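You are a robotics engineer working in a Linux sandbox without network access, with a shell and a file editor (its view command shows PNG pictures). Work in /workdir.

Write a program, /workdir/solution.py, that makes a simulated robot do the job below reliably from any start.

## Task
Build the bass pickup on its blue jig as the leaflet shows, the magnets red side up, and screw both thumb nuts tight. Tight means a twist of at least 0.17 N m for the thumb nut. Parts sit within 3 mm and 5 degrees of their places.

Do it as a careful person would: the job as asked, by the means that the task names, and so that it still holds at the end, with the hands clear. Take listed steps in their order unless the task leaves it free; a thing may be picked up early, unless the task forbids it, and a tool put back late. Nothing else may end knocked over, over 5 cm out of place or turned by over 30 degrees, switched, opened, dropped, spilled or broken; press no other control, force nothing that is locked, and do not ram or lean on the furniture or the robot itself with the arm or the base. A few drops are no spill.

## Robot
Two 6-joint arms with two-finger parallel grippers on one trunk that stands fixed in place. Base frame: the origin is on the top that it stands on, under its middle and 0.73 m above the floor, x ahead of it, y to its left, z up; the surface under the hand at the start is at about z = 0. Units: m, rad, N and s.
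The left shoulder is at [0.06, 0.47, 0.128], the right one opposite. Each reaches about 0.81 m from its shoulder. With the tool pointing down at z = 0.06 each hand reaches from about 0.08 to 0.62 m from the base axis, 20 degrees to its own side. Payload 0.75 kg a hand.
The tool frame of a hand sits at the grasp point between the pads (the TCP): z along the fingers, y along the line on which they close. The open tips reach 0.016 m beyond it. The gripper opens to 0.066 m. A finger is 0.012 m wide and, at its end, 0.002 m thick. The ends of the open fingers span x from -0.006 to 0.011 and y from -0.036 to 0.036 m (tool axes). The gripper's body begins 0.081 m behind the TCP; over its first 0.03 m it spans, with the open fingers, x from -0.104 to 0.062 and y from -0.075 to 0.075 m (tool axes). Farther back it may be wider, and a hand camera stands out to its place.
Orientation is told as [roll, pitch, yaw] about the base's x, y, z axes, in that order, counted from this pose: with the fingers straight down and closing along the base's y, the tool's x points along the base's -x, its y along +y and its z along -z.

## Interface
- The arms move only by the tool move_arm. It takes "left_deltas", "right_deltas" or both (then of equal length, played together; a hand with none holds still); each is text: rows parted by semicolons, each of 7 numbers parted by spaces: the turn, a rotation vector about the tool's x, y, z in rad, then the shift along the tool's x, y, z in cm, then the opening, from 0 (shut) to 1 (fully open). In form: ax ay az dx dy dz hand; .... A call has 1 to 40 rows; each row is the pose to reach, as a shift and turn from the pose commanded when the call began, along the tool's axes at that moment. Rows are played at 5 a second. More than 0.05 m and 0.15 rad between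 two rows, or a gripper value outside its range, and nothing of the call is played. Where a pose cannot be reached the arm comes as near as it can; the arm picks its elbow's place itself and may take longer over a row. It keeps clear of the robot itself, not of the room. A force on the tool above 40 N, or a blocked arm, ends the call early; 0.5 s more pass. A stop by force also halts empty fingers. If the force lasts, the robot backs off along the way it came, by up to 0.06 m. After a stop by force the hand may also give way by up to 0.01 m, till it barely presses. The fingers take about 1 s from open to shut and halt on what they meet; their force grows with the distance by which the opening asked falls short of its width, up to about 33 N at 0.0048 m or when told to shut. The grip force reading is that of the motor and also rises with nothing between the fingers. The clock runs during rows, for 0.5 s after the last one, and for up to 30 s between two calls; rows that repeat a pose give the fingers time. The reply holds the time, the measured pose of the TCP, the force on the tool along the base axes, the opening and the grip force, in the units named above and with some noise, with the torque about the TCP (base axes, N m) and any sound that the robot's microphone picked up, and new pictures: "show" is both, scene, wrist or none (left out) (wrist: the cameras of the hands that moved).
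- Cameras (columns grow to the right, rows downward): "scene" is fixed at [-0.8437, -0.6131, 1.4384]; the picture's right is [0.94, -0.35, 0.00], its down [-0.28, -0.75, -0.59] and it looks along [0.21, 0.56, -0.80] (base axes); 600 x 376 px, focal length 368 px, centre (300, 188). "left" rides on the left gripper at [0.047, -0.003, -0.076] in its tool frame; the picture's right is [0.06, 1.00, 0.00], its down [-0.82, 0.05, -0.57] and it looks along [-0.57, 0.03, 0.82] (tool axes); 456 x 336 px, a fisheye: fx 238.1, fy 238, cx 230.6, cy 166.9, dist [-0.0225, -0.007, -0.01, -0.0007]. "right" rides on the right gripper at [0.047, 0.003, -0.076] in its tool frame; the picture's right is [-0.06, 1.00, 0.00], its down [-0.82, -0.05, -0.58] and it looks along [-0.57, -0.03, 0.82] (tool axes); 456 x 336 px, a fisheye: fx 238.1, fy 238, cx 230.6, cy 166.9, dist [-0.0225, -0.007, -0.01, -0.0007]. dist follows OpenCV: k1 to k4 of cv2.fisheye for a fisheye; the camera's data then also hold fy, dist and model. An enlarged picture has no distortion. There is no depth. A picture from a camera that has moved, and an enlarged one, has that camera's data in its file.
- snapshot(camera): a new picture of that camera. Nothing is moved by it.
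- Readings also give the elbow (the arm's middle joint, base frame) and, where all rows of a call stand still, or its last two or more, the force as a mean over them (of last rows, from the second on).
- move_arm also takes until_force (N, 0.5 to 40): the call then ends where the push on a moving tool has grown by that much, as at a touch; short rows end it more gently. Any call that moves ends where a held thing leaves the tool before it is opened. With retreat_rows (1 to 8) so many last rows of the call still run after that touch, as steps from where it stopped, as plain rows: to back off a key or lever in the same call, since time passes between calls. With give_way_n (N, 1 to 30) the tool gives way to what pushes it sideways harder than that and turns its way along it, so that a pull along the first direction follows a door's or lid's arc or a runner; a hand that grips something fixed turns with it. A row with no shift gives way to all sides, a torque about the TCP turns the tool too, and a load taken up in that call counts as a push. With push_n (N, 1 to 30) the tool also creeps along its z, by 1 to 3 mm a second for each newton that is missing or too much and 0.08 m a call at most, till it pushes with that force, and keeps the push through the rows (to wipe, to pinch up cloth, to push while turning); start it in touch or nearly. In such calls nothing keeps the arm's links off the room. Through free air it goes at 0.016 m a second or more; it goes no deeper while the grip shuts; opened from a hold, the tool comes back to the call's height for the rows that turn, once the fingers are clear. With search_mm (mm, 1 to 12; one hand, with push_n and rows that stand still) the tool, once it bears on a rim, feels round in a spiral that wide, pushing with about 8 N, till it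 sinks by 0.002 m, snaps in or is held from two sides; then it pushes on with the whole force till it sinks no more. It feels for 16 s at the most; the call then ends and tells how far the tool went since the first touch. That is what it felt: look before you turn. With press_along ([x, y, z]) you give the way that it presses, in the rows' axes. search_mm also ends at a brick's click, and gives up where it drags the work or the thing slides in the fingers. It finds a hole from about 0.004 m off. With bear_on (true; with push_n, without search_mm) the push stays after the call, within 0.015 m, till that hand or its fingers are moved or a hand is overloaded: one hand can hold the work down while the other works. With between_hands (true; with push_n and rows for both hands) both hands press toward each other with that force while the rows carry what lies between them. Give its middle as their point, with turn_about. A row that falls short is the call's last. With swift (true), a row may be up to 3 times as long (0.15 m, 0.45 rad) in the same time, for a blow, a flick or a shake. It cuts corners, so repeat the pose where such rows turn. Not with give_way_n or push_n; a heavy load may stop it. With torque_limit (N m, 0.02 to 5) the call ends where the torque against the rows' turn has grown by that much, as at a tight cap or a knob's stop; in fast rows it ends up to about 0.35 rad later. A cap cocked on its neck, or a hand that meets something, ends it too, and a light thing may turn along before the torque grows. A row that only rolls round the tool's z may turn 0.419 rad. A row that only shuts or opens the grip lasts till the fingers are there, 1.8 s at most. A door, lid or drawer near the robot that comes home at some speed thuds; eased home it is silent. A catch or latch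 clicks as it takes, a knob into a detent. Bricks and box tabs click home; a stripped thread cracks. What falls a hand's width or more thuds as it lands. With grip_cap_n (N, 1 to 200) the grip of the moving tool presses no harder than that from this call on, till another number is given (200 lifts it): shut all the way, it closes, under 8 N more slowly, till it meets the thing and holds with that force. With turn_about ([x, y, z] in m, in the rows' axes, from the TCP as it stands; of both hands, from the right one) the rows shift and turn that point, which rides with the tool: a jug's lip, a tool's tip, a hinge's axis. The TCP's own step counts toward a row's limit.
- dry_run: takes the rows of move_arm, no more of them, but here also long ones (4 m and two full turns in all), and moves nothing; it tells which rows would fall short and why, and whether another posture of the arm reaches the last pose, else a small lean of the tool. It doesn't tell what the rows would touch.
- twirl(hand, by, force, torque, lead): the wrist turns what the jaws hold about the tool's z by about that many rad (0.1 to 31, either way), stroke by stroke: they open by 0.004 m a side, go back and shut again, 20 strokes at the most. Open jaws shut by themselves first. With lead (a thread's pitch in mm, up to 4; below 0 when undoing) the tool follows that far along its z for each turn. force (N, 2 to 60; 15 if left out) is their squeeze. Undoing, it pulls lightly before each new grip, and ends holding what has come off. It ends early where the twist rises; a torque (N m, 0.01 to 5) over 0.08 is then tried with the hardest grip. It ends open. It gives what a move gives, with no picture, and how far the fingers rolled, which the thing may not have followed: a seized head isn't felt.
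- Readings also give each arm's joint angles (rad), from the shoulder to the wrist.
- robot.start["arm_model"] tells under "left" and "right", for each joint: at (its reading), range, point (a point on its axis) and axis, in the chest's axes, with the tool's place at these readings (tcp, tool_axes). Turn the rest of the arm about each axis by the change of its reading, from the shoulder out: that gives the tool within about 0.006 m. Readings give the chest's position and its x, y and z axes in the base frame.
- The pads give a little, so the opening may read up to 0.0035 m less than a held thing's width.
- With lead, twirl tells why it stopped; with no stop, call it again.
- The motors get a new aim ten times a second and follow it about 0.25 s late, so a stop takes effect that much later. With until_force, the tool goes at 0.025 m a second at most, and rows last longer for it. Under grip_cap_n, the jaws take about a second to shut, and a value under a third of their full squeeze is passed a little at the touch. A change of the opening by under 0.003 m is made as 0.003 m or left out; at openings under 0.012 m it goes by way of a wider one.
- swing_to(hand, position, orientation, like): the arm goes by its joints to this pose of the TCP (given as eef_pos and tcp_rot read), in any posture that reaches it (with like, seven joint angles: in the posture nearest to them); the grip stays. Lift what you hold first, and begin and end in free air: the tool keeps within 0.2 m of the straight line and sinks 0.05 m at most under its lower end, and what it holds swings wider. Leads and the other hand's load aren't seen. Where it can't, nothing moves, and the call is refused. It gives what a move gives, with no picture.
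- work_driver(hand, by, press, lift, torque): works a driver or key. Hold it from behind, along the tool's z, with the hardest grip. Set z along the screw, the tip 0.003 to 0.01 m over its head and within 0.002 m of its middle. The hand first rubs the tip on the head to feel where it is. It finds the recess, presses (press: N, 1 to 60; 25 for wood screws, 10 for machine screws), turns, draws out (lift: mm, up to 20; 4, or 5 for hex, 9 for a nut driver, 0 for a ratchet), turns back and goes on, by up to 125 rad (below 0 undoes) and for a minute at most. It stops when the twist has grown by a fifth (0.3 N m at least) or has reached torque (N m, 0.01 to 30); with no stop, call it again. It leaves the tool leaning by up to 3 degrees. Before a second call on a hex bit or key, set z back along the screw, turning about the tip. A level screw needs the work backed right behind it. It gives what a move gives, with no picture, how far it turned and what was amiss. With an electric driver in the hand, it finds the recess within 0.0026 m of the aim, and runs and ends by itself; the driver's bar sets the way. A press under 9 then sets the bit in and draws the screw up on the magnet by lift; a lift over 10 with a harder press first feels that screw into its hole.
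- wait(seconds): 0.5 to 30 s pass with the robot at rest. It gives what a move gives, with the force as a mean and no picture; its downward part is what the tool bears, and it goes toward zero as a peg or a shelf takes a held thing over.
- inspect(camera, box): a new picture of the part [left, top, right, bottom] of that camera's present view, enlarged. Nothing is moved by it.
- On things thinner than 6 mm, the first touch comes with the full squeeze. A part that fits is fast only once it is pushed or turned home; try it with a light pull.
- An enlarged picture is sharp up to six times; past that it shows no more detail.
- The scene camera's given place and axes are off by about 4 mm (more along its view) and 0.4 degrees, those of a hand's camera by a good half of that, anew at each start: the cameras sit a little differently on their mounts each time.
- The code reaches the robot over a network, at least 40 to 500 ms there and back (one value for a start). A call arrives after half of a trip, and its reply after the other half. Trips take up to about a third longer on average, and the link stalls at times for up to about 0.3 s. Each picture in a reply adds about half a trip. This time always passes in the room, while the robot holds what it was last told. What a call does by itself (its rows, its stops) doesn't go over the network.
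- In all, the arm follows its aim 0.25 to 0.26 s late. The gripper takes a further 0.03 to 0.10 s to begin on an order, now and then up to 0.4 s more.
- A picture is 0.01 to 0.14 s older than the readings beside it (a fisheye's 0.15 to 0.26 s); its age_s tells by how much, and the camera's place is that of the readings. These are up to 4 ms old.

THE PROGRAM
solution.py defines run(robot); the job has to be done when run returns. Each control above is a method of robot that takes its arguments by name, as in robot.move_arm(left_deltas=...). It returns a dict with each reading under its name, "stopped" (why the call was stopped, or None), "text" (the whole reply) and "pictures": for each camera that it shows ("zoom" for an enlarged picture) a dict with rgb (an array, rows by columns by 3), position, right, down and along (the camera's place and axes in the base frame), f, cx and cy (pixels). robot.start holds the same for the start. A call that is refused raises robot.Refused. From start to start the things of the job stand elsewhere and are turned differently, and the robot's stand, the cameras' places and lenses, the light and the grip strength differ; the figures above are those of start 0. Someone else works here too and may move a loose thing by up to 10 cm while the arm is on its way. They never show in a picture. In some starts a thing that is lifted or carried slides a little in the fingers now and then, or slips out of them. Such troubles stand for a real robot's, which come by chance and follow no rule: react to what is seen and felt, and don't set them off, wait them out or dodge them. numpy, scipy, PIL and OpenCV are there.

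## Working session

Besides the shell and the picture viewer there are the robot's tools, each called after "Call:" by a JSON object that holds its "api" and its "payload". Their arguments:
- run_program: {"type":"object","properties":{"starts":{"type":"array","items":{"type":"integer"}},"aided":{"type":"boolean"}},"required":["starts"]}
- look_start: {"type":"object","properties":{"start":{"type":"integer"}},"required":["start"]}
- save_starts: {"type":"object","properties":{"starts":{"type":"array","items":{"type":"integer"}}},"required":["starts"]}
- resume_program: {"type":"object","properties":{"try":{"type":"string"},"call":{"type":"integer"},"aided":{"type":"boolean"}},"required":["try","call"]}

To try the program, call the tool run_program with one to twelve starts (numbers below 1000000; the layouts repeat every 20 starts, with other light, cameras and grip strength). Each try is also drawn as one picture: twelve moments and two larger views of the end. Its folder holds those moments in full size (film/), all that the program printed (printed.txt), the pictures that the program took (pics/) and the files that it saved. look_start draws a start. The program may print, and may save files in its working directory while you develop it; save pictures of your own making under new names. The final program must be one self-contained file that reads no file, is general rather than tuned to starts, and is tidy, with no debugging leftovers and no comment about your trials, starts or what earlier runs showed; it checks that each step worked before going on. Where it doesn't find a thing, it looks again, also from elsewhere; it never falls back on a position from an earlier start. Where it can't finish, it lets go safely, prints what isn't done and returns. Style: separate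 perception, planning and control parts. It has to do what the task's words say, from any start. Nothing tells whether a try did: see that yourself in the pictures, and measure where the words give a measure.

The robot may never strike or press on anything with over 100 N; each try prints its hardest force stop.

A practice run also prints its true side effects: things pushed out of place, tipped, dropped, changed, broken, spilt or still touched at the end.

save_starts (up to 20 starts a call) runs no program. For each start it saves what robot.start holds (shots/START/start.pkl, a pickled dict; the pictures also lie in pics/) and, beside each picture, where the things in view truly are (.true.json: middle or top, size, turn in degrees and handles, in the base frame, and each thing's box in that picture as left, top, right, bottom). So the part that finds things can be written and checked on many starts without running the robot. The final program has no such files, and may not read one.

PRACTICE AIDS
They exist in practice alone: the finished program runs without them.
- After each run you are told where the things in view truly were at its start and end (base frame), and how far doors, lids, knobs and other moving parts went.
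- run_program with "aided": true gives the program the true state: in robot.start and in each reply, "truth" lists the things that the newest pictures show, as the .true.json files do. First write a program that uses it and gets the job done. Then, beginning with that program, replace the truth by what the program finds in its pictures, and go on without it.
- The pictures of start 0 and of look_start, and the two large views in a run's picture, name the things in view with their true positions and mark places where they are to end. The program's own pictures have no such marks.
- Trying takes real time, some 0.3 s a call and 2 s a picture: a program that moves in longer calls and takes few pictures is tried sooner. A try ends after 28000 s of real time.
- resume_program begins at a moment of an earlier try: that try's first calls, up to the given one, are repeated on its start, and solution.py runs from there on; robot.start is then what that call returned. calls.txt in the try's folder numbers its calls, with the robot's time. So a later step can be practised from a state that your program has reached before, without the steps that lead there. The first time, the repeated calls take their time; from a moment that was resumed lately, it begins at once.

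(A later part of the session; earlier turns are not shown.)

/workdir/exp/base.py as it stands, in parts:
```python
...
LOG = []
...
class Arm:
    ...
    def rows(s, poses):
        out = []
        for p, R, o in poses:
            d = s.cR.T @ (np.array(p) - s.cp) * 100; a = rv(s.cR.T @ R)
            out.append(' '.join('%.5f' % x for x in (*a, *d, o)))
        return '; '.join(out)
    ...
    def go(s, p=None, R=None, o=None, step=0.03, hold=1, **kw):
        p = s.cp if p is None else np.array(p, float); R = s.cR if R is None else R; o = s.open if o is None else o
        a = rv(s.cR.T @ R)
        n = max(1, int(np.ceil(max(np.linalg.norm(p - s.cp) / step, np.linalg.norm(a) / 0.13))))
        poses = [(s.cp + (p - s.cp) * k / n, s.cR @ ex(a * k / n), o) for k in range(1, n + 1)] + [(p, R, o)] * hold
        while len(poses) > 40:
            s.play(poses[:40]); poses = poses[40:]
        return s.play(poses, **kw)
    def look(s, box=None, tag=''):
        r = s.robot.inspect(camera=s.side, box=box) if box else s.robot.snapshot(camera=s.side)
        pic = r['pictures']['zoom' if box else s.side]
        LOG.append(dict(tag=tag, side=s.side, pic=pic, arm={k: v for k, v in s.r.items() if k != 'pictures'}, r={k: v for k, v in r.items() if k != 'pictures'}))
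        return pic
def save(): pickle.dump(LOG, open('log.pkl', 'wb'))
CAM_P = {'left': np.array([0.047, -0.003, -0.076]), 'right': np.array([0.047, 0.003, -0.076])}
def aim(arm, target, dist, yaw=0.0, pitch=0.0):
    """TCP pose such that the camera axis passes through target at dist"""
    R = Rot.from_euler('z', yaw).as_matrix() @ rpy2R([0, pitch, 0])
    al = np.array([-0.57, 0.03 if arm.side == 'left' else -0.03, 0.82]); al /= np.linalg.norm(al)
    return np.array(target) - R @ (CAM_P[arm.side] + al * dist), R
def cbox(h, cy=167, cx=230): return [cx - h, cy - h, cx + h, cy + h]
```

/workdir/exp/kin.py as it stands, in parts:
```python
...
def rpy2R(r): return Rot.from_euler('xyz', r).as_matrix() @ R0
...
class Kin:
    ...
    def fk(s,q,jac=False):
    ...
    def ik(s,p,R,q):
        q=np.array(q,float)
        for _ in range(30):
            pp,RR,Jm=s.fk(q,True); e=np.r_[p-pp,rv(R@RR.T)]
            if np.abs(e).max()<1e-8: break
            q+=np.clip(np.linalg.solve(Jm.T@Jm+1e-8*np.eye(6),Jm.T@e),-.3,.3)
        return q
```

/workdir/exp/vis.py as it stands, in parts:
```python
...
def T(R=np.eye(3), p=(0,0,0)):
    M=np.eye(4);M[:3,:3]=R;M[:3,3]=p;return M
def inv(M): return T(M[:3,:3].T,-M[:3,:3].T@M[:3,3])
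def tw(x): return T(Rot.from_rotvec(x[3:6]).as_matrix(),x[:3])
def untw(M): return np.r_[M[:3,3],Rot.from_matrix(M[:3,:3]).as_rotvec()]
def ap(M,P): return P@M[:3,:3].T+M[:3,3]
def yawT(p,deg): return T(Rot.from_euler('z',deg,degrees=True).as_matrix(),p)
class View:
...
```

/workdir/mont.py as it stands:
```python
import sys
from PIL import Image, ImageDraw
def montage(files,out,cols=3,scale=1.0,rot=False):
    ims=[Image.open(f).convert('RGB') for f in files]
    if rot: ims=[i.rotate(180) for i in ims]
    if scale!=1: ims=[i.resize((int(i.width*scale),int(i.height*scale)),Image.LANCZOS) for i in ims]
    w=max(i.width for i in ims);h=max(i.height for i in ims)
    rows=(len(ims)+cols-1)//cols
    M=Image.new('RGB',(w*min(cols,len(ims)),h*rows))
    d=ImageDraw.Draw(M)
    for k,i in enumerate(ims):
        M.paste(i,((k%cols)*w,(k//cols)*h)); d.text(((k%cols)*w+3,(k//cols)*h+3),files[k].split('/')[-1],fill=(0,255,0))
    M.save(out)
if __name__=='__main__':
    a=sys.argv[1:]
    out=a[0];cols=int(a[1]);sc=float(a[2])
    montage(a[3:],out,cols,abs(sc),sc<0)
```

```bash
cd /workdir; cat > exp/a5.py <<'E'
import sys; sys.path.insert(0,'exp')
from vis import *
from kin import Kin,rpy2R,J
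np.set_printoptions(linewidth=200,suppress=True,precision=2)
out=pickle.load(open('exp/d4.pkl','rb'));F=yawT((.315,.24,.028),-90)
for run,D in out.items():
    K=Kin({'arm_model':pickle.load(open(f'runs/{run}/model.pkl','rb'))},'left')
    D=[D[0],D[8]]+D[-10:]
    mount0=inv(D[0]['tool'])@D[0]['cam']
    P=np.array([[.06,0,0],[-.06,0,0],[0,.025,0],[0,-.025,0]])
    for name,use in(('off',range(6)),('off+mount',range(12)),('off+mount+sag',range(16))):
        use=list(use)
        def pred(x,d):
            X=np.zeros(16);X[use]=x
            p,R,Jm=K.fk(d['q'],True)
            tau=Jm[2]+np.cross(Jm[3:].T,-0.13*R[:,2])[:,2]
            dq=X[:6].copy();dq[1:5]-=X[12:16]*tau[1:5]
            return T(K.fk(d['q']+dq)[1],K.fk(d['q']+dq)[0])@tw(X[6:12])@mount0
        def f(x):
            return np.concatenate([(ap(pred(x,d)@d['M'],P)-ap(F,P)).ravel()*1e3 for d in D]+[x/np.array([.03]*6+[.003]*3+[.005]*3+[.05]*4)[use]*0.2])
        r=least_squares(f,np.zeros(len(use)),x_scale=0.01);res=r.fun[:12*len(D)].reshape(-1,4,3)
        print(run,name,'rms',np.sqrt((res**2).mean((0,1))),'max',abs(res).max(),r.x*1e3)
E
python3 exp/a5.py
```

```text
006_start0 off rms [0.99 1.04 0.71] max 2.313903131586064 [-13.36 -24.25  18.46  25.77 -10.96 -58.44]
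006_start0 off+mount rms [0.15 0.13 0.45] max 1.037727291959136 [-11.8   -5.75   9.48  25.59  -5.68 -65.14   1.87   0.69  -3.5   -2.68  -3.61   1.81]
006_start0 off+mount+sag rms [0.13 0.07 0.23] max 0.6951631039500799 [-11.21 -16.98   6.75  24.83  -6.11 -64.45   1.97   0.69  -3.26  -1.98  -3.89   1.79  30.14  12.12   6.99  -7.41]
006_start21 off rms [1.36 0.83 0.55] max 3.1103213029914922 [  6.     2.91   2.35  -5.14  -4.18 -28.04]
006_start21 off+mount rms [0.25 0.24 0.45] max 1.0538641288826942 [ 4.16  2.06  1.24 -4.77 -2.43 -6.86 -1.34 -1.98  0.14  5.74  5.87  0.19]
006_start21 off+mount+sag rms [0.2  0.12 0.29] max 0.6438724041834231 [  4.61 -10.56  -1.67  -5.37  -2.22  -6.15  -1.27  -2.06   0.83   5.98   6.02   0.17  30.8   11.77  62.62  -3.75]
006_start42 off rms [1.09 1.89 0.91] max 3.506841235211694 [ -0.14  16.22  -8.57  24.61  -6.56 -13.79]
006_start42 off+mount rms [0.26 0.4  0.43] max 1.0698204640189577 [ -0.66  -2.88   6.18  25.28 -16.72 -22.78  -2.43   1.6    2.26   3.55  -0.16   0.63]
006_start42 off+mount+sag rms [0.2  0.25 0.26] max 0.653368061742033 [ -0.41 -17.17   4.47  24.83 -16.21 -22.09  -2.4    1.5    3.24   3.63   0.37   0.61  33.31   7.16 101.88  -7.98]
```

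```bash
cd /workdir; cat > exp/e4.py <<'E'
def run(robot):
    L, Rr = Arm(robot, 'left'), Arm(robot, 'right')
    T = {}
    for t in robot.start['truth']: T.setdefault(t['name'], []).append(np.array(t['centre']))
    L.go([0.33, 0.16, 0.15], rpy2R([0,0,-0.0]))
    for o in (1.0, 0.7, 0.35, 0.15, 0.0):
        L.go(o=o, hold=6); L.look(cbox(110 if o > 0.5 else 60), 'own%.2f' % o); print(o, L.w, L.r['left_grip_force'])
    L.go([0.33, 0.10, 0.15], o=0.3)
    # other camera looks level at the left fingers
    R = Rot.from_euler('z', 1.57).as_matrix() @ rpy2R([0, -0.8, 0])
    al = np.array([-0.57, -0.03, 0.82])
    Rr.go(np.array([0.33,0.10,0.17]) - R @ (CAM_P['right'] + al * 0.2), R, hold=2)
    Rr.look(cbox(90), 'side'); Rr.look(None, 'side')
    L.go(R=rpy2R([0,0,-1.57]), hold=2); Rr.look(cbox(90), 'side'); Rr.look(None, 'side')
    L.go(o=0, hold=6); Rr.look(cbox(50), 'side')
    L.go(o=1, hold=6); Rr.look(cbox(90), 'side')
    L.go([0.25, 0.3, 0.22], rpy2R([0,0,0]))
    Rr.go([0.3,-0.2,0.2], rpy2R([0,0,0]))
    for name, tg, d, yaw, pitch, h in [
        ('coil', T['wound coil'][0], 0.17, 1.2, 0.2, 75), ('coil', T['wound coil'][0], 0.17, 2.2, 0.2, 75),('coil', T['wound coil'][0], 0.17, 3.0, 0, 75),
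        ('coil', T['wound coil'][1], 0.17, 0, -0.4, 75), ('coil', T['wound coil'][1], 0.17, 1.0, 0, 75), ('pole', T['pole piece'][0], 0.15, 0.0, -0.3, 40), ('pole', T['pole piece'][0], 0.15, 0.5, 0.2, 40)]:
        p, R = aim(Rr, tg, d, yaw, pitch); p[2] = max(p[2], 0.06)
        Rr.go(p, R, hold=2); Rr.look(cbox(h), name)
    Rr.go([0.3,-0.25,0.2], rpy2R([0,0,0]))
    for name, tg, d, yaw, pitch, h in [('nut', T['thumb nut'][0], 0.15, -1.3, 0.0, 40),('nut', T['thumb nut'][0], 0.15, -1.57, -0.5, 40),('stud', [0.32,0.095,0.05], 0.15, -1.57, -0.5, 40)]:
        p, R = aim(L, tg, d, yaw, pitch); p[2] = max(p[2], 0.06)
        L.go(p, R, hold=2); L.look(cbox(h), name)
    pickle.dump(robot.start['arm_model'], open('model.pkl','wb'))
    save()
E
cat exp/base.py exp/kin.py exp/e4.py > solution.py
```

```text
(no output)
```

Call:
{"api": "run_program", "payload": {"starts": [2], "aided": true}}

```text
start 2: the program ran to its end; ended at 70 s after 45 calls; force stops 0; side effects: none; picture: runs/007_start2/film.png
truly, at the start (base frame, m): baseplate middle [0.23, 0.24, 0.021], turned -90.0 degrees; spacer frame middle [0.315, 0.24, 0.024], turned -90.0 degrees; bar magnet middle [0.388, 0.275, 0.023], turned -90.0 degrees; bar magnet middle [0.388, 0.205, 0.023], turned -90.0 degrees; wound coil middle [0.154, -0.126, 0.011], turned 98.0 degrees; wound coil middle [0.274, -0.17, 0.025], turned -90.0 degrees; pole piece middle [0.43, -0.237, 0.025], turned 38.0 degrees; pole piece middle [0.395, 0.006, 0.025], turned 110.0 degrees; pole piece middle [0.244, -0.21, 0.025], turned -23.0 degrees; pole piece middle [0.337, -0.29, 0.025], turned -120.0 degrees; pole piece middle [0.475, -0.249, 0.025], turned -26.0 degrees; pole piece middle [0.478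, -0.019, 0.025], turned -90.0 degrees; pole piece middle [0.439, -0.105, 0.025], turned 106.0 degrees; pickup cover middle [0.375, 0.357, 0.02], turned -176.0 degrees; thumb nut middle [0.228, -0.027, 0.025], turned -38.0 degrees; thumb nut middle [0.2, 0.115, 0.025], turned 119.0 degrees
truly, at the end (base frame, m): baseplate middle [0.23, 0.24, 0.021], turned -90.0 degrees; spacer frame middle [0.315, 0.24, 0.024], turned -90.0 degrees; bar magnet middle [0.388, 0.275, 0.023], turned -90.0 degrees; bar magnet middle [0.388, 0.205, 0.023], turned -90.0 degrees; wound coil middle [0.154, -0.126, 0.011], turned 98.0 degrees; wound coil middle [0.274, -0.17, 0.025], turned -90.0 degrees; pole piece middle [0.43, -0.237, 0.025], turned 38.0 degrees; pole piece middle [0.395, 0.006, 0.025], turned 110.0 degrees; pole piece middle [0.244, -0.21, 0.025], turned -23.0 degrees; pole piece middle [0.337, -0.29, 0.025], turned -120.0 degrees; pole piece middle [0.475, -0.249, 0.025], turned -26.0 degrees; pole piece middle [0.478, -0.019, 0.025], turned -90.0 degrees; pole piece middle [0.439, -0.105, 0.025], turned 106.0 degrees; pickup cover middle [0.375, 0.357, 0.02], turned -176.0 degrees; thumb nut middle [0.228, -0.027, 0.025], turned -38.0 degrees; thumb nut middle [0.2, 0.115, 0.025], turned 119.0 degrees
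1.0 0.066 0.0
0.7 0.046 0.1
0.35 0.0231 0.0
0.15 0.0099 0.1
0.0 0.0 22.3
```

```bash
cd /workdir; f=(runs/007_start2/pics/0[0-9][0-9]_{zoom,right}.png); f=($(ls runs/007_start2/pics/*.png | grep -v 000_)); python3 mont.py view/a.png 4 -0.85 ${f[@]:0:11};  python3 mont.py view/b.png 4 -0.85 ${f[@]:11:10}
```

```text
(no output)
```

View /workdir/view/a.png

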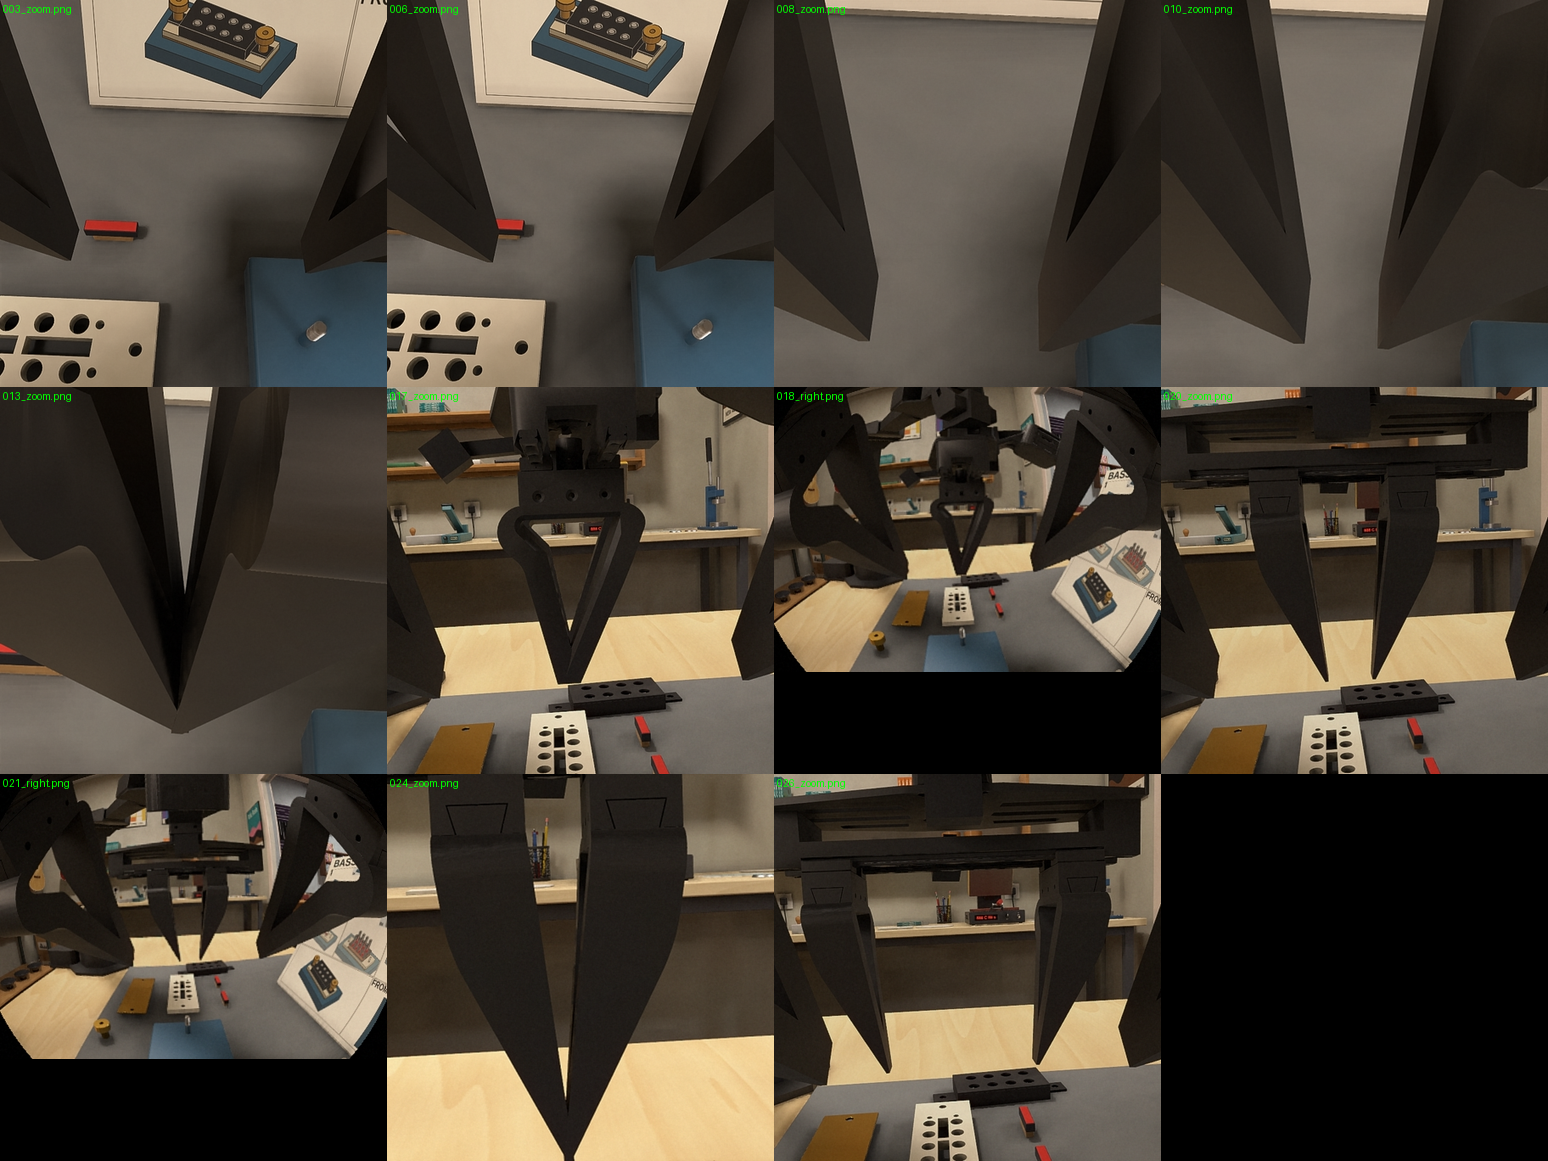

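View /workdir/view/b.png

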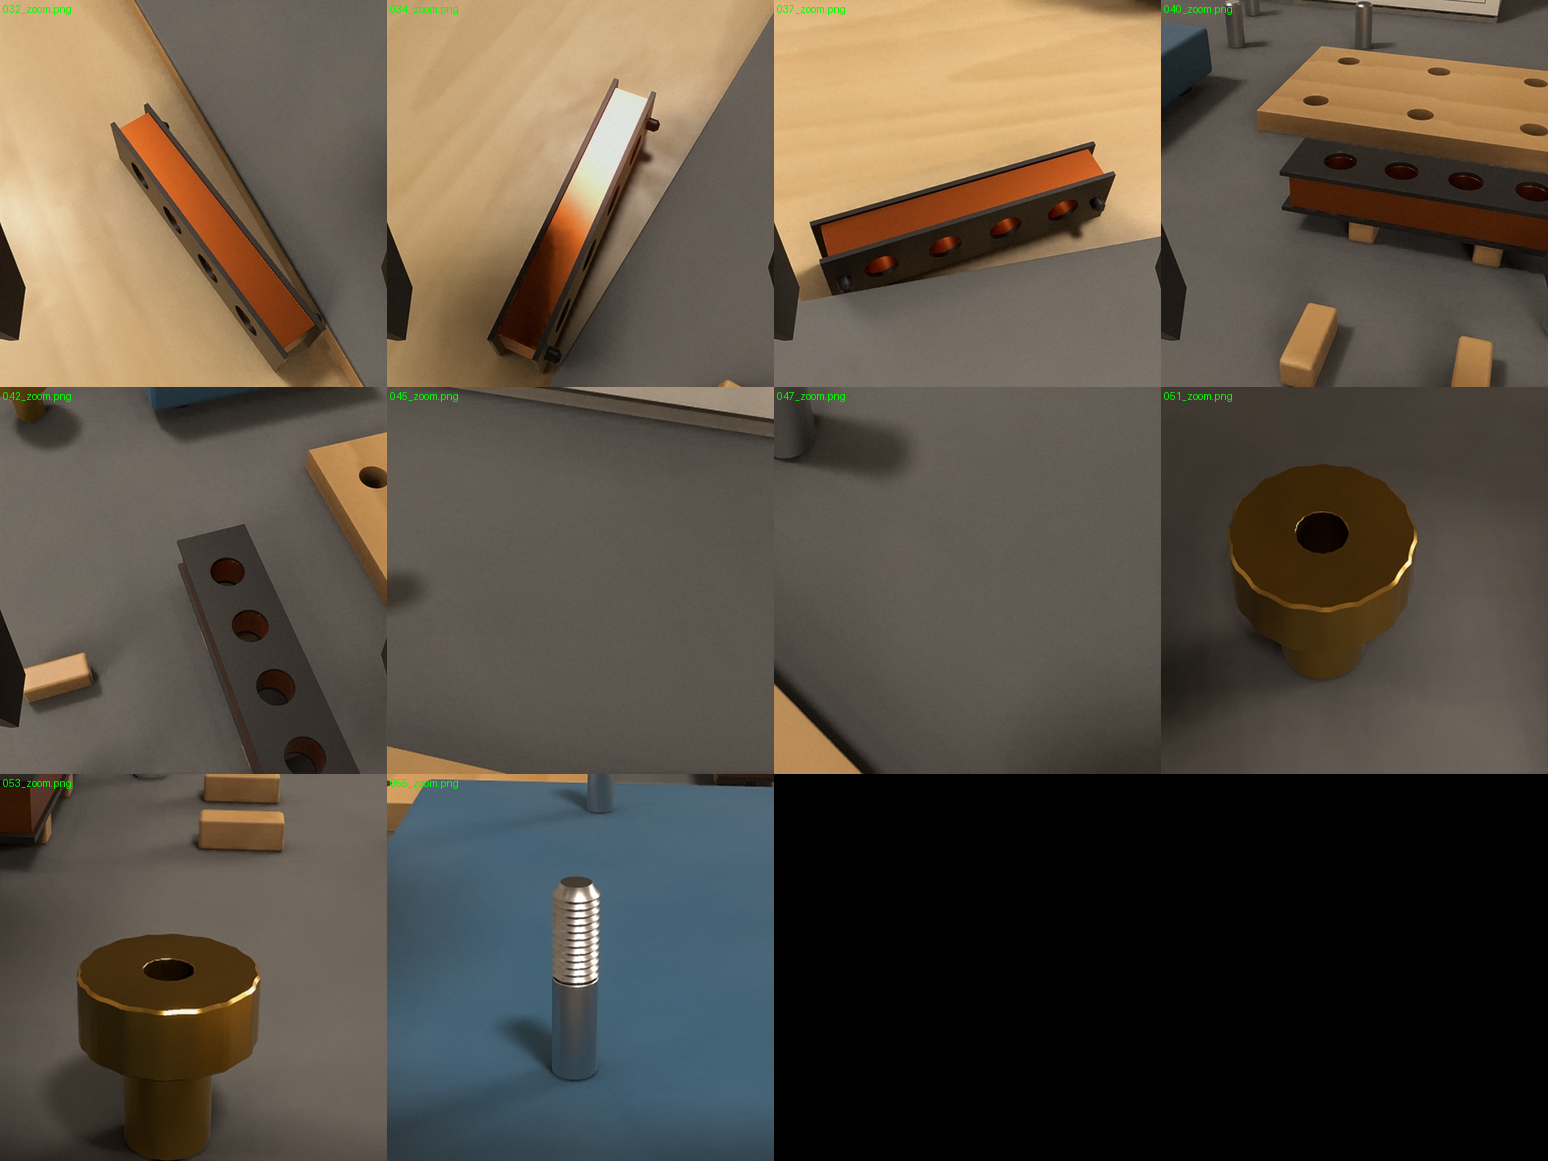

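```bash
cd /workdir; cat > exp/e5.py <<'E'
def run(robot):
    A = {s: Arm(robot, s) for s in ('left', 'right')}
    K = {s: Kin(robot.start, s) for s in A}
    P = {'left': [0.32, 0.12, 0.09], 'right': [0.32, -0.2, 0.09]}
    Y = {'left': -1.57, 'right': 1.57}
    q0 = {}
    for s in A:
        A[s].go(P[s], rpy2R([0, 0, Y[s]])); q0[s] = K[s].ik(np.array(P[s]), rpy2R([0, 0, Y[s]]), A[s].q[J])
    def both(dqs, tag):
        kw = {}
        for s in A:
            poses = [(*K[s].fk(q0[s] + d), 1) for d in dqs]
            kw[s + '_deltas'] = A[s].rows(poses); A[s].cp, A[s].cR = poses[-1][:2]
        r = robot.move_arm(**kw)
        LOG.append(dict(tag=tag, dq=dqs[-1], q0=q0, r={k: v for k, v in r.items() if k not in ('pictures', 'truth')}))
    sg = np.array([1, 1, -1, 1, 1, 1.])
    def dither():
        both([a * sg for a in [0.02, -0.016, 0.012, -0.009, 0.006, -0.004, 0.002, 0] for _ in range(2)], 'dither')
    for d in ([4, 4, 4, 0, 0, 0], [-4, -4, 4, 0, 0, 0], [6, -7, -7, 0, 0, 0], [0, 0, 0, 4, 4, 4], [0, 0, 0, -4, -4, -4], [0]*6):
        dither()
        for k in range(4): both([np.array(d) * 1e-3] * 5, 'hold')
    for amp in (0.005, 0.01, 0.015):
        for d in ([4, 4, 4, 4, 4, 4], [-4, -4, -4, -4, -4, -4]):
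            d = np.array(d) * 1e-3
            both([d + amp * sg * (-1) ** k * min(1, (12 - k) / 6) for k in range(13)], 'buzz%.3f' % amp)
    pickle.dump(robot.start['arm_model'], open('model.pkl','wb'))
    save()
E
cat exp/base.py exp/kin.py exp/e5.py > solution.py
cat > exp/a6.py <<'E'
import sys; sys.path.insert(0,'exp')
from kin import *
np.set_printoptions(linewidth=200,suppress=True,precision=1)
run=sys.argv[1]
log=pickle.load(open(f'runs/{run}/log.pkl','rb')); K={s:Kin({'arm_model':pickle.load(open(f'runs/{run}/model.pkl','rb'))},s) for s in ('left','right')}
for e in log:
    if 'dq' not in e: continue
    r=e['r'];o=[]
    for s in K:
        q=K[s].ik(np.array(r[s+'_eef_pos']),rpy2R(r[s+'_tcp_rot']),e['q0'][s]);o+=[(q-e['q0'][s])*1e3,(np.array(r[s+'_eef_pos'])-K[s].fk(e['q0'][s])[0])*1e3]
    print(e['tag'][:9],round(r['time'],1),(e['dq']*1e3).astype(int),*o)
E
```

```text
(no output)
```

Call:
{"api": "run_program", "payload": {"starts": [2]}}

```text
start 2: the program ran to its end; ended at 90 s after 38 calls; force stops 0; side effects: none; picture: runs/008_start2/film.png
truly, at the start (base frame, m): baseplate middle [0.23, 0.24, 0.021], turned -90.0 degrees; spacer frame middle [0.315, 0.24, 0.024], turned -90.0 degrees; bar magnet middle [0.388, 0.275, 0.023], turned -90.0 degrees; bar magnet middle [0.388, 0.205, 0.023], turned -90.0 degrees; wound coil middle [0.154, -0.126, 0.011], turned 98.0 degrees; wound coil middle [0.274, -0.17, 0.025], turned -90.0 degrees; pole piece middle [0.43, -0.237, 0.025], turned 38.0 degrees; pole piece middle [0.395, 0.006, 0.025], turned 110.0 degrees; pole piece middle [0.244, -0.21, 0.025], turned -23.0 degrees; pole piece middle [0.337, -0.29, 0.025], turned -120.0 degrees; pole piece middle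 [0.475, -0.249, 0.025], turned -26.0 degrees; pole piece middle [0.478, -0.019, 0.025], turned -90.0 degrees; pole piece middle [0.439, -0.105, 0.025], turned 106.0 degrees; pickup cover middle [0.375, 0.357, 0.02], turned -176.0 degrees; thumb nut middle [0.228, -0.027, 0.025], turned -38.0 degrees; thumb nut middle [0.2, 0.115, 0.025], turned 119.0 degrees
truly, at the end (base frame, m): baseplate middle [0.23, 0.24, 0.021], turned -90.0 degrees; spacer frame middle [0.315, 0.24, 0.024], turned -90.0 degrees; bar magnet middle [0.388, 0.275, 0.023], turned -90.0 degrees; bar magnet middle [0.388, 0.205, 0.023], turned -90.0 degrees; wound coil middle [0.154, -0.126, 0.011], turned 98.0 degrees; wound coil middle [0.274, -0.17, 0.025], turned -90.0 degrees; pole piece middle [0.43, -0.237, 0.025], turned 38.0 degrees; pole piece middle [0.395, 0.006, 0.025], turned 110.0 degrees; pole piece middle [0.244, -0.21, 0.025], turned -23.0 degrees; pole piece middle [0.337, -0.29, 0.025], turned -120.0 degrees; pole piece middle [0.475, -0.249, 0.025], turned -26.0 degrees; pole piece middle [0.478, -0.019, 0.025], turned -90.0 degrees; pole piece middle [0.418, -0.036, 0.025], turned -97.0 degrees; pickup cover middle [0.375, 0.357, 0.02], turned -176.0 degrees; thumb nut middle [0.228, -0.027, 0.025], turned -38.0 degrees; thumb nut middle [0.2, 0.115, 0.025], turned 119.0 degrees
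```

```bash
cd /workdir; python3 exp/a6.py 008_start2; python3 -c "
import pickle
l=pickle.load(open('runs/007_start2/log.pkl','rb'))
print([t for e in l for t in e['r'].get('truth',[]) if 'jig' in t['name']][:1]); print({t['name'] for e in l for t in e['r'].get('truth',[])})"
```

```text
dither 10.8 [0 0 0 0 0 0] [-2.  -0.8  3.4  1.1 -0.6 -1.3] [ 0.   1.1 -0.6] [-0.8  1.   1.3  4.7 -0.9 -1.7] [-0.6  0.2 -0.7]
hold 12.4 [4 4 4 0 0 0] [-2.1  0.   2.1  1.7 -0.9 -1.6] [ 0.2  0.7 -0.6] [ 0.   0.7  2.   1.6 -1.3  2.3] [-0.5 -0.1 -0.8]
hold 14.2 [4 4 4 0 0 0] [-1.9 -0.   2.5  1.7 -1.3 -1.5] [ 0.1  0.7 -0.7] [ 0.2  0.6  2.5  1.6 -1.7  2.5] [-0.6 -0.1 -0.9]
hold 15.8 [4 4 4 0 0 0] [-1.7 -0.1  3.   1.7 -1.7 -1.3] [ 0.   0.7 -0.8] [ 1.1  1.4  1.7  0.1 -0.3  4.1] [-0.7 -0.1 -1. ]
hold 17.5 [4 4 4 0 0 0] [-1.2  0.2  2.5  1.1 -0.7 -0.6] [-0.1  0.7 -0.8] [ 1.5  1.   2.3  0.1 -0.5  4.5] [-0.9 -0.1 -1. ]
dither 21.4 [0 0 0 0 0 0] [-0.5 -0.8  6.6  2.1 -6.8 -0.3] [-0.5  0.4 -1.5] [-1.3  0.4  3.4  1.6 -2.5 -1. ] [-0.3 -0.6 -1.1]
hold 23.1 [-4 -4  4  0  0  0] [-1.1 -0.2  4.6 -1.3 -2.8  0.3] [ 0.1  1.1 -1.2] [-1.3 -1.4  5.6  1.5 -5.6 -0.9] [-0.3 -0.6 -1. ]
hold 24.7 [-4 -4  4  0  0  0] [-1.1 -0.3  4.4 -1.3 -2.5  0.3] [ 0.1  1.1 -1.1] [-1.5 -1.7  5.7  1.5 -5.4 -1.1] [-0.3 -0.7 -0.9]
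hold 26.4 [-4 -4  4  0  0  0] [-1.5 -0.5  4.3 -1.3 -2.2 -0. ] [ 0.2  1.2 -1. ] [-1.5 -1.9  5.5  1.5 -5.1 -1.1] [-0.3 -0.7 -0.8]
hold 28.1 [-4 -4  4  0  0  0] [-1.5 -0.6  4.1 -1.3 -1.9 -0. ] [ 0.2  1.2 -0.9] [-1.8 -1.9  5.5  1.5 -5.1 -1.5] [-0.2 -0.8 -0.8]
dither 31.9 [0 0 0 0 0 0] [-1.4  1.   3.1 -1.7 -0.3 -0.8] [ 0.2  1.3 -1.3] [-0.5 -1.4  3.3  1.6 -0.6 -3.2] [-0.7 -0.6 -0.4]
hold 33.6 [ 6 -7 -7  0  0  0] [ 1.  -0.5  3.5 -1.7  0.7  2.5] [-0.8  0.9 -0.8] [-0.  -0.4 -1.6  1.6  3.4 -2.7] [-0.3  0.1  0.6]
hold 35.3 [ 6 -7 -7  0  0  0] [ 1.6 -0.5  1.8 -2.5  1.9  3.4] [-0.7  0.6 -0.3] [ 0.2 -1.6 -1.5  1.5  1.6 -2.4] [-0.1  0.4  1. ]
hold 37.0 [ 6 -7 -7  0  0  0] [ 1.6  0.2 -0.7 -1.3  2.1  3. ] [-0.5 -0.1  0.1] [ 0.6 -1.6 -2.6  1.5  2.7 -2.1] [-0.1  0.6  1.3]
hold 38.6 [ 6 -7 -7  0  0  0] [ 2.6 -0.4 -0.8 -3.   1.6  4.6] [-0.5 -0.3  0.4] [ 1.3 -2.4 -2.6  0.7  1.4 -1. ] [0.  0.9 1.6]
dither 42.5 [0 0 0 0 0 0] [-1.3  0.5  1.7  0.4  0.6 -5.4] [ 0.   0.8 -0.7] [ 4.4 -1.1  3.4 -1.5 -0.8  3. ] [-1.6  0.3 -0.5]
hold 44.2 [0 0 0 4 4 4] [-1.8  1.1  0.8  6.   2.3 -6.9] [-0.7  0.4 -0.7] [ 3.2 -0.8  2.6  7.  -1.2 -0.7] [-2.2  1.3 -0.4]
hold 45.8 [0 0 0 4 4 4] [-1.8  1.1  0.8  6.   2.3 -6.9] [-0.7  0.4 -0.7] [ 3.  -0.6  2.4  7.  -1.1 -0.9] [-2.1  1.3 -0.4]
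hold 47.5 [0 0 0 4 4 4] [-1.8  0.7  1.5  6.   2.1 -4.8] [-0.8  0.5 -0.7] [ 2.7 -0.8  2.2  7.  -0.8  0.7] [-2.   1.2 -0.3]
hold 49.1 [0 0 0 4 4 4] [-1.8  0.7  1.5  6.   2.1 -4.8] [-0.8  0.5 -0.7] [ 2.7 -0.8  2.2  7.  -0.8  0.7] [-2.   1.2 -0.3]
dither 53.0 [0 0 0 0 0 0] [-1.8  1.   3.4  3.2  1.6  0.1] [-0.7  1.2 -1.4] [-0.4  2.4  1.9  2.5  3.4  1.5] [-1.2 -0.8 -1.4]
hold 54.7 [ 0  0  0 -4 -4 -4] [-1.4  0.5  3.8 -5.3 -4.3 -0.5] [ 1.1  1.2 -1.3] [-0.4  1.2  2.7 -5.4  1.1  0.9] [ 0.  -1.6 -1.2]
hold 56.4 [ 0  0  0 -4 -4 -4] [-1.2  0.7  3.2 -5.3 -3.9 -0.4] [ 1.1  1.1 -1.2] [-0.   1.4  1.8 -6.1  1.2  1.6] [ 0.2 -1.4 -1. ]
hold 58.0 [ 0  0  0 -4 -4 -4] [-1.1  0.8  2.7 -5.3 -3.4 -0.3] [ 1.1  1.  -1.1] [-0.2  0.5  2.3 -5.4 -0.6  1.1] [ 0.3 -1.2 -0.8]
hold 59.7 [ 0  0  0 -4 -4 -4] [-1.   0.9  2.1 -5.3 -3.  -0.1] [ 1.1  0.9 -1. ] [-0.   1.3  1.6 -5.4 -0.6  1.3] [ 0.4 -1.  -0.9]
dither 63.5 [0 0 0 0 0 0] [-1.5 -1.4  7.8  1.7 -0.3  0.9] [-1.1  2.  -1.6] [ 1.7  0.8  1.5 -0.7  1.3 -2. ] [-0.9 -0.2 -0.7]
hold 65.2 [0 0 0 0 0 0] [-1.6 -0.8  5.9  1.7  1.1  0.8] [-0.9  1.8 -1.3] [ 1.3  0.2  1.9  0.1  0.7 -2.7] [-0.9 -0.2 -0.6]
hold 66.8 [0 0 0 0 0 0] [-2.2 -1.2  5.8  3.   0.  -0.2] [-0.7  1.6 -1.1] [ 1.3  0.5  1.1  0.1  1.2 -2.7] [-0.8 -0.1 -0.5]
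hold 68.5 [0 0 0 0 0 0] [-2.1 -0.9  4.2  2.2  0.7  0.2] [-0.4  1.4 -0.8] [ 1.3  0.5  1.1  0.1  1.2 -2.7] [-0.8 -0.1 -0.5]
hold 70.2 [0 0 0 0 0 0] [-2.2 -0.6  3.1  2.2  1.5  0.1] [-0.3  1.3 -0.6] [ 1.3  0.4  1.   0.1  1.5 -2.7] [-0.8 -0.1 -0.4]
buzz0.005 73.4 [4 4 4 4 4 4] [1.5 0.1 2.7 2.6 4.  6.6] [-1.9  0.6 -0.8] [2.1 0.7 1.3 5.7 5.7 5.7] [-2.4  0.1 -0.6]
buzz0.005 76.7 [-4 -4 -4 -4 -4 -4] [-1.8 -0.6  3.  -1.7 -8.7 -7.2] [ 1.4 -0.  -0.6] [-0.2 -1.3  2.2 -3.2 -3.7 -0.8] [ 0.5 -0.4 -0.1]
buzz0.010 80.0 [4 4 4 4 4 4] [2.9 0.4 3.7 2.9 4.1 4.9] [-2.6  0.5 -1.2] [ 3.6 -0.   2.6  7.2  3.6  4.6] [-3.   0.7 -0.7]
buzz0.010 83.2 [-4 -4 -4 -4 -4 -4] [-1.3  0.7  1.8 -4.7 -3.3 -1.7] [ 1.2  0.8 -0.8] [ 0.2 -0.5  2.2 -1.6 -3.1 -4.1] [ 0.1 -0.2 -0.4]
buzz0.015 86.6 [4 4 4 4 4 4] [4.2 4.4 2.1 2.5 8.8 4.4] [-3.4  0.7 -2.5] [4.9 1.8 4.2 4.9 2.4 3.8] [-3.3  0.5 -1.8]
buzz0.015 89.8 [-4 -4 -4 -4 -4 -4] [-3.6  2.4 -0.2 -0.4 -5.  -6.4] [ 1.9  0.2 -1. ] [-4.2 -0.8 -0.8 -0.9 -4.8 -5.8] [ 2.1 -0.3  0.5]
[{'name': 'pickup jig', 'centre': [0.32, 0.035, 0.04], 'size': [0.17, 0.09, 0.055], 'yaw': -90.0, 'tilt': 0, 'foot_top_z': [0.012, 0.067]}]
{'pickup jig', 'pole piece', 'wound coil', 'pickup cover', 'baseplate', 'bar magnet', 'spacer frame', 'thumb nut', 'grey work board'}
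```

```bash
cd /workdir; cat > exp/a7.py <<'E'
import sys; sys.path.insert(0,'exp')
from kin import *
np.set_printoptions(linewidth=200,suppress=True,precision=2)
for run in ('006_start0','006_start21','006_start42'):
    log=pickle.load(open(f'runs/{run}/log.pkl','rb')); K=Kin({'arm_model':pickle.load(open(f'runs/{run}/model.pkl','rb'))},'left')
    X=[];Y=[];G=[]
    for e in log:
        if 'cp' not in e: continue
        r=e['r'];q=K.ik(np.array(r['left_eef_pos']),rpy2R(r['left_tcp_rot']),np.array(r['left_joint angles'])[J]);qc=K.ik(e['cp'],e['cR'],q)
        tau=K.fk(q,True)[2].T@np.r_[r['left_ft_force'],r['left_wrist_torque']]
        (X if 'qc' in e else G).append(np.r_[qc-q,tau])
    X=np.array(X);G=np.array(G);print(run);res=[]
    for j in range(6):
        a=np.polyfit(X[:,j],X[:,6+j],1);print(' j',j,'kp %.1f off(mrad) %.1f res(mrad) %.2f'%(a[0],-a[1]/a[0]*1e3,np.std(X[:,6+j]-np.polyval(a,X[:,j]))/a[0]*1e3),'tau range',X[:,6+j].min().round(2),X[:,6+j].max().round(2), 'far:',np.round((G[:,j]-G[:,6+j]/a[0])*1e3,1))
E
python3 exp/a7.py
```

```text
006_start0
 j 0 kp -20.8 off(mrad) -0.3 res(mrad) -6.87 tau range -0.28 0.48 far: [12.  -5.2 -3.3  5.4 13.1 -4.2  7.8 -8.8 11.9 15.4 -6.2]
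 j 1 kp 10.0 off(mrad) -11.0 res(mrad) 15.84 tau range -0.2 0.46 far: [  0.4   0.1 -17.  -14.    5.7   6.1 -68.8  32.7   6.8  -7.4  35.7]
 j 2 kp -94.6 off(mrad) -1.5 res(mrad) -3.48 tau range -1.22 1.14 far: [-4.6  0.4 -1.9 -3.4  3.  -6.6 -6.  -1.1 -0.5 -6.4  0.5]
 j 3 kp -26.5 off(mrad) -6.4 res(mrad) -3.72 tau range -0.24 0.32 far: [ 2.4 -6.1 -4.7  7.2 -3.2 -2.  -2.2 -4.2 -8.3  3.8 -9.5]
 j 4 kp 43.1 off(mrad) 4.2 res(mrad) 7.88 tau range -0.63 0.6 far: [16.9 -2.9 -6.8 -5.4  3.9 11.3  9.8  1.1 -7.4 11.  -1.9]
 j 5 kp -7.5 off(mrad) 3.7 res(mrad) -3.16 tau range -0.08 0.07 far: [ 5.   5.1  0.7 -4.6  4.4 -4.8  3.5  0.1 11.8  5.6  5.2]
006_start21
 j 0 kp -7.3 off(mrad) 11.1 res(mrad) -20.08 tau range -0.28 0.43 far: [ -1.4   6.1 -11.4 -12.   -0.6  10.8   5.7  40.6   8.5 -10.2  11.7]
 j 1 kp 10.5 off(mrad) -5.2 res(mrad) 16.39 tau range -0.32 0.47 far: [  2.8  17.6 -29.  -39.3  30.2 -19.6 -59.9  45.5   1.8  36.3  30.4]
 j 2 kp -86.0 off(mrad) -2.3 res(mrad) -3.78 tau range -1.3 1.38 far: [-3.7  3.4  6.3  3.9 -1.1 -3.8 -7.1  0.6 -3.  -9.4 -2.3]
 j 3 kp -16.9 off(mrad) -3.1 res(mrad) -5.35 tau range -0.19 0.26 far: [  4.7  -2.5  -4.3  -2.   -1.9  -1.1   0.3   7.4 -21.6  -0.3   5.5]
 j 4 kp 45.8 off(mrad) 5.3 res(mrad) 7.60 tau range -0.69 0.68 far: [ 10.4  -0.5 -13.4 -11.7   6.7  12.1   7.6  -1.4  -7.1  10.1   5.7]
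 j 5 kp -5.8 off(mrad) 2.9 res(mrad) -6.01 tau range -0.09 0.1 far: [ 6.  -0.6 -1.5 -3.8  4.  -0.9  1.3  0.7 20.2 -9.9  1. ]
006_start42
 j 0 kp -16.1 off(mrad) 1.7 res(mrad) -10.26 tau range -0.41 0.35 far: [  1.1  19.2  -3.8  -0.2  13.1  21.7   3.   12.8  32.5   6.8 -15.4]
 j 1 kp 9.5 off(mrad) -6.4 res(mrad) 17.73 tau range -0.5 0.37 far: [  0.6  15.8 -22.5 -19.8  10.2 -28.9 -78.6  12.1   5.9   0.8  42.2]
 j 2 kp -90.0 off(mrad) -2.5 res(mrad) -3.90 tau range -1.2 1.34 far: [ -5.4   2.2  -1.5   3.6   3.4  -4.5 -11.8   7.4   4.6  -1.8  -0.5]
 j 3 kp -14.3 off(mrad) -7.5 res(mrad) -7.97 tau range -0.3 0.22 far: [  1.   -1.4   0.2   4.3   1.2  13.2  -5.2  -3.   -5.    2.  -12. ]
 j 4 kp 49.5 off(mrad) 3.7 res(mrad) 7.30 tau range -0.65 0.65 far: [ 11.3  -6.3  -9.9 -13.8   8.   14.2  15.3  -3.8 -10.6   9.9  -1.2]
 j 5 kp -4.1 off(mrad) 6.6 res(mrad) -6.90 tau range -0.08 0.06 far: [ 7.2  0.3 -7.8  7.9  2.3  0.9 -4.3 11.3  2.5  2.2  8. ]
```

```bash
cd /workdir; cat > exp/a7.py <<'E'
import sys; sys.path.insert(0,'exp')
from kin import *
np.set_printoptions(linewidth=200,suppress=True,precision=2)
X=[];W=[];Jm=[]
for run in ('006_start0','006_start21','006_start42'):
    log=pickle.load(open(f'runs/{run}/log.pkl','rb')); K=Kin({'arm_model':pickle.load(open(f'runs/{run}/model.pkl','rb'))},'left');x=[];w=[]
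    for e in log:
        if 'qc' not in e: continue
        r=e['r'];q=K.ik(np.array(r['left_eef_pos']),rpy2R(r['left_tcp_rot']),np.array(r['left_joint angles'])[J]);qc=K.ik(e['cp'],e['cR'],q)
        x.append(qc-q);w.append(np.r_[r['left_ft_force'],r['left_wrist_torque']]);Jm=K.fk(q,True)[2]
    X.append(x-np.mean(x,0));W.append(w-np.mean(w,0));print('mean',np.mean(x,0)*1e3,np.mean(w,0))
X=np.vstack(X);W=np.vstack(W)
A=np.linalg.lstsq(X,W,rcond=None)[0].T;print(A);print('res',(W-X@A.T).std(0),'std',W.std(0))
print(Jm.T@A)
print(np.linalg.inv(Jm.T))
E
python3 exp/a7.py
```

```text
mean [-0.53 -1.28 -0.83 -6.3   1.81  3.79] [ 0.39 -0.29 -0.4  -0.   -0.01 -0.  ]
mean [ 0.45 -0.39 -0.97 -5.32  3.15  2.96] [ 0.28 -0.5  -0.2   0.01  0.   -0.  ]
mean [ 1.1   1.43 -1.58 -7.34  1.72  6.61] [ 0.37 -0.29 -0.32  0.   -0.01 -0.  ]
[[-101.95  -75.74  114.59  -18.03  119.24   58.74]
 [  89.65   84.68  -78.21   55.08 -102.76  -11.77]
 [   8.81   76.61   78.91    6.02   22.96  -45.21]
 [  -2.33    1.24    0.83    2.27   -0.64    0.78]
 [  -3.81   -1.53   -1.07   -1.66    1.21   -0.71]
 [  -1.12   -1.43   -0.04   -4.31    0.41   -1.65]]
res [0.66 0.54 0.51 0.03 0.03 0.02] std [1.52 1.47 0.54 0.03 0.04 0.04]
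[[ -2.42  -5.78  -1.68  -6.25   3.2   -6.41]
 [ -2.33 -20.63 -30.29  -0.22 -12.32  12.14]
 [ 38.98  16.25 -68.92  14.21 -58.83  -6.32]
 [ -3.38  -6.52  -1.12 -10.5    4.11  -6.05]
 [ 22.45  21.05 -28.63   9.26 -30.81 -10.75]
 [ -1.25  -1.52  -0.08  -4.41   0.49  -1.68]]
[[-1.89  2.5  -2.9   0.07  0.45 -1.92]
 [-2.63 -1.79  2.08  0.11 -0.23 -2.69]
 [ 0.   -1.62 -1.89 -0.05  3.5   0.11]
 [ 0.53  0.35 -0.43 -0.97  0.65  0.99]
 [-0.38  0.49 -0.58  0.67  0.92 -0.67]
 [ 0.02 -0.01  0.02 -0.04 -0.03  1.04]]
```

```bash
cd /workdir; python3 mont.py view/a.png 4 -0.85 shots/{1,3,4,6,7,10,12,13,14,16,17,18}/pics/000_right.png; cat > exp/a8.py <<'E'
import sys; sys.path.insert(0,'exp')
from vis import *
from kin import rpy2R
np.set_printoptions(linewidth=200,suppress=True,precision=2)
for s in range(0,20,4):
    st=pickle.load(open(f'shots/{s}/start.pkl','rb'))
    for a in('left','right'):
        v=View(st['pictures'][a]);m=st['arm_model'][a];t=T(Rot.from_matrix(np.array(m['tool_axes']).T).as_matrix(),np.array(m['tcp'])+[0,0,.128])
        print(s,a,untw(inv(t)@v.pose)*1e3,untw(inv(T(rpy2R(st[a+'_tcp_rot']),st[a+'_eef_pos']))@v.pose)*1e3,v.f,v.c)
E
python3 exp/a8.py
```

```text
0 left [  46.55   -3.67  -75.68 -491.69 -460.67 1459.38] [  46.49   -3.62  -75.72 -490.51 -460.57 1459.33] 238.1 [230.6 166.9]
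0 right [  46.76    3.05  -76.08 -470.48 -496.52 1574.45] [  46.84    3.19  -75.99 -469.95 -496.68 1574.43] 238.1 [230.6 166.9]
4 left [  47.54   -3.66  -75.61 -490.75 -459.77 1458.38] [  47.53   -3.54  -75.71 -491.55 -458.85 1458.98] 238.1 [230.6 166.9]
4 right [  46.99    2.56  -76.13 -469.82 -496.24 1572.88] [  47.15    2.37  -76.09 -471.22 -496.03 1572.21] 238.1 [230.6 166.9]
8 left [  46.3    -1.68  -75.82 -490.77 -461.98 1459.53] [  46.45   -1.56  -75.69 -491.17 -462.57 1459.79] 238.1 [230.6 166.9]
8 right [  47.47    2.96  -76.4  -469.02 -497.93 1575.03] [  47.58    2.85  -76.28 -469.17 -498.08 1574.34] 238.1 [230.6 166.9]
12 left [  47.62   -1.98  -75.81 -489.54 -459.4  1459.8 ] [  47.65   -1.72  -75.78 -488.93 -460.44 1458.22] 238.1 [230.6 166.9]
12 right [  47.34    2.66  -76.03 -468.55 -495.67 1574.14] [  47.39    2.48  -76.1  -468.61 -496.5  1572.89] 238.1 [230.6 166.9]
16 left [  47.63   -3.41  -75.81 -489.6  -461.63 1459.22] [  47.74   -3.32  -75.9  -489.69 -461.77 1458.63] 238.1 [230.6 166.9]
16 right [  46.95    2.52  -76.16 -468.42 -497.85 1574.25] [  46.96    2.83  -76.05 -468.59 -498.02 1574.55] 238.1 [230.6 166.9]
```

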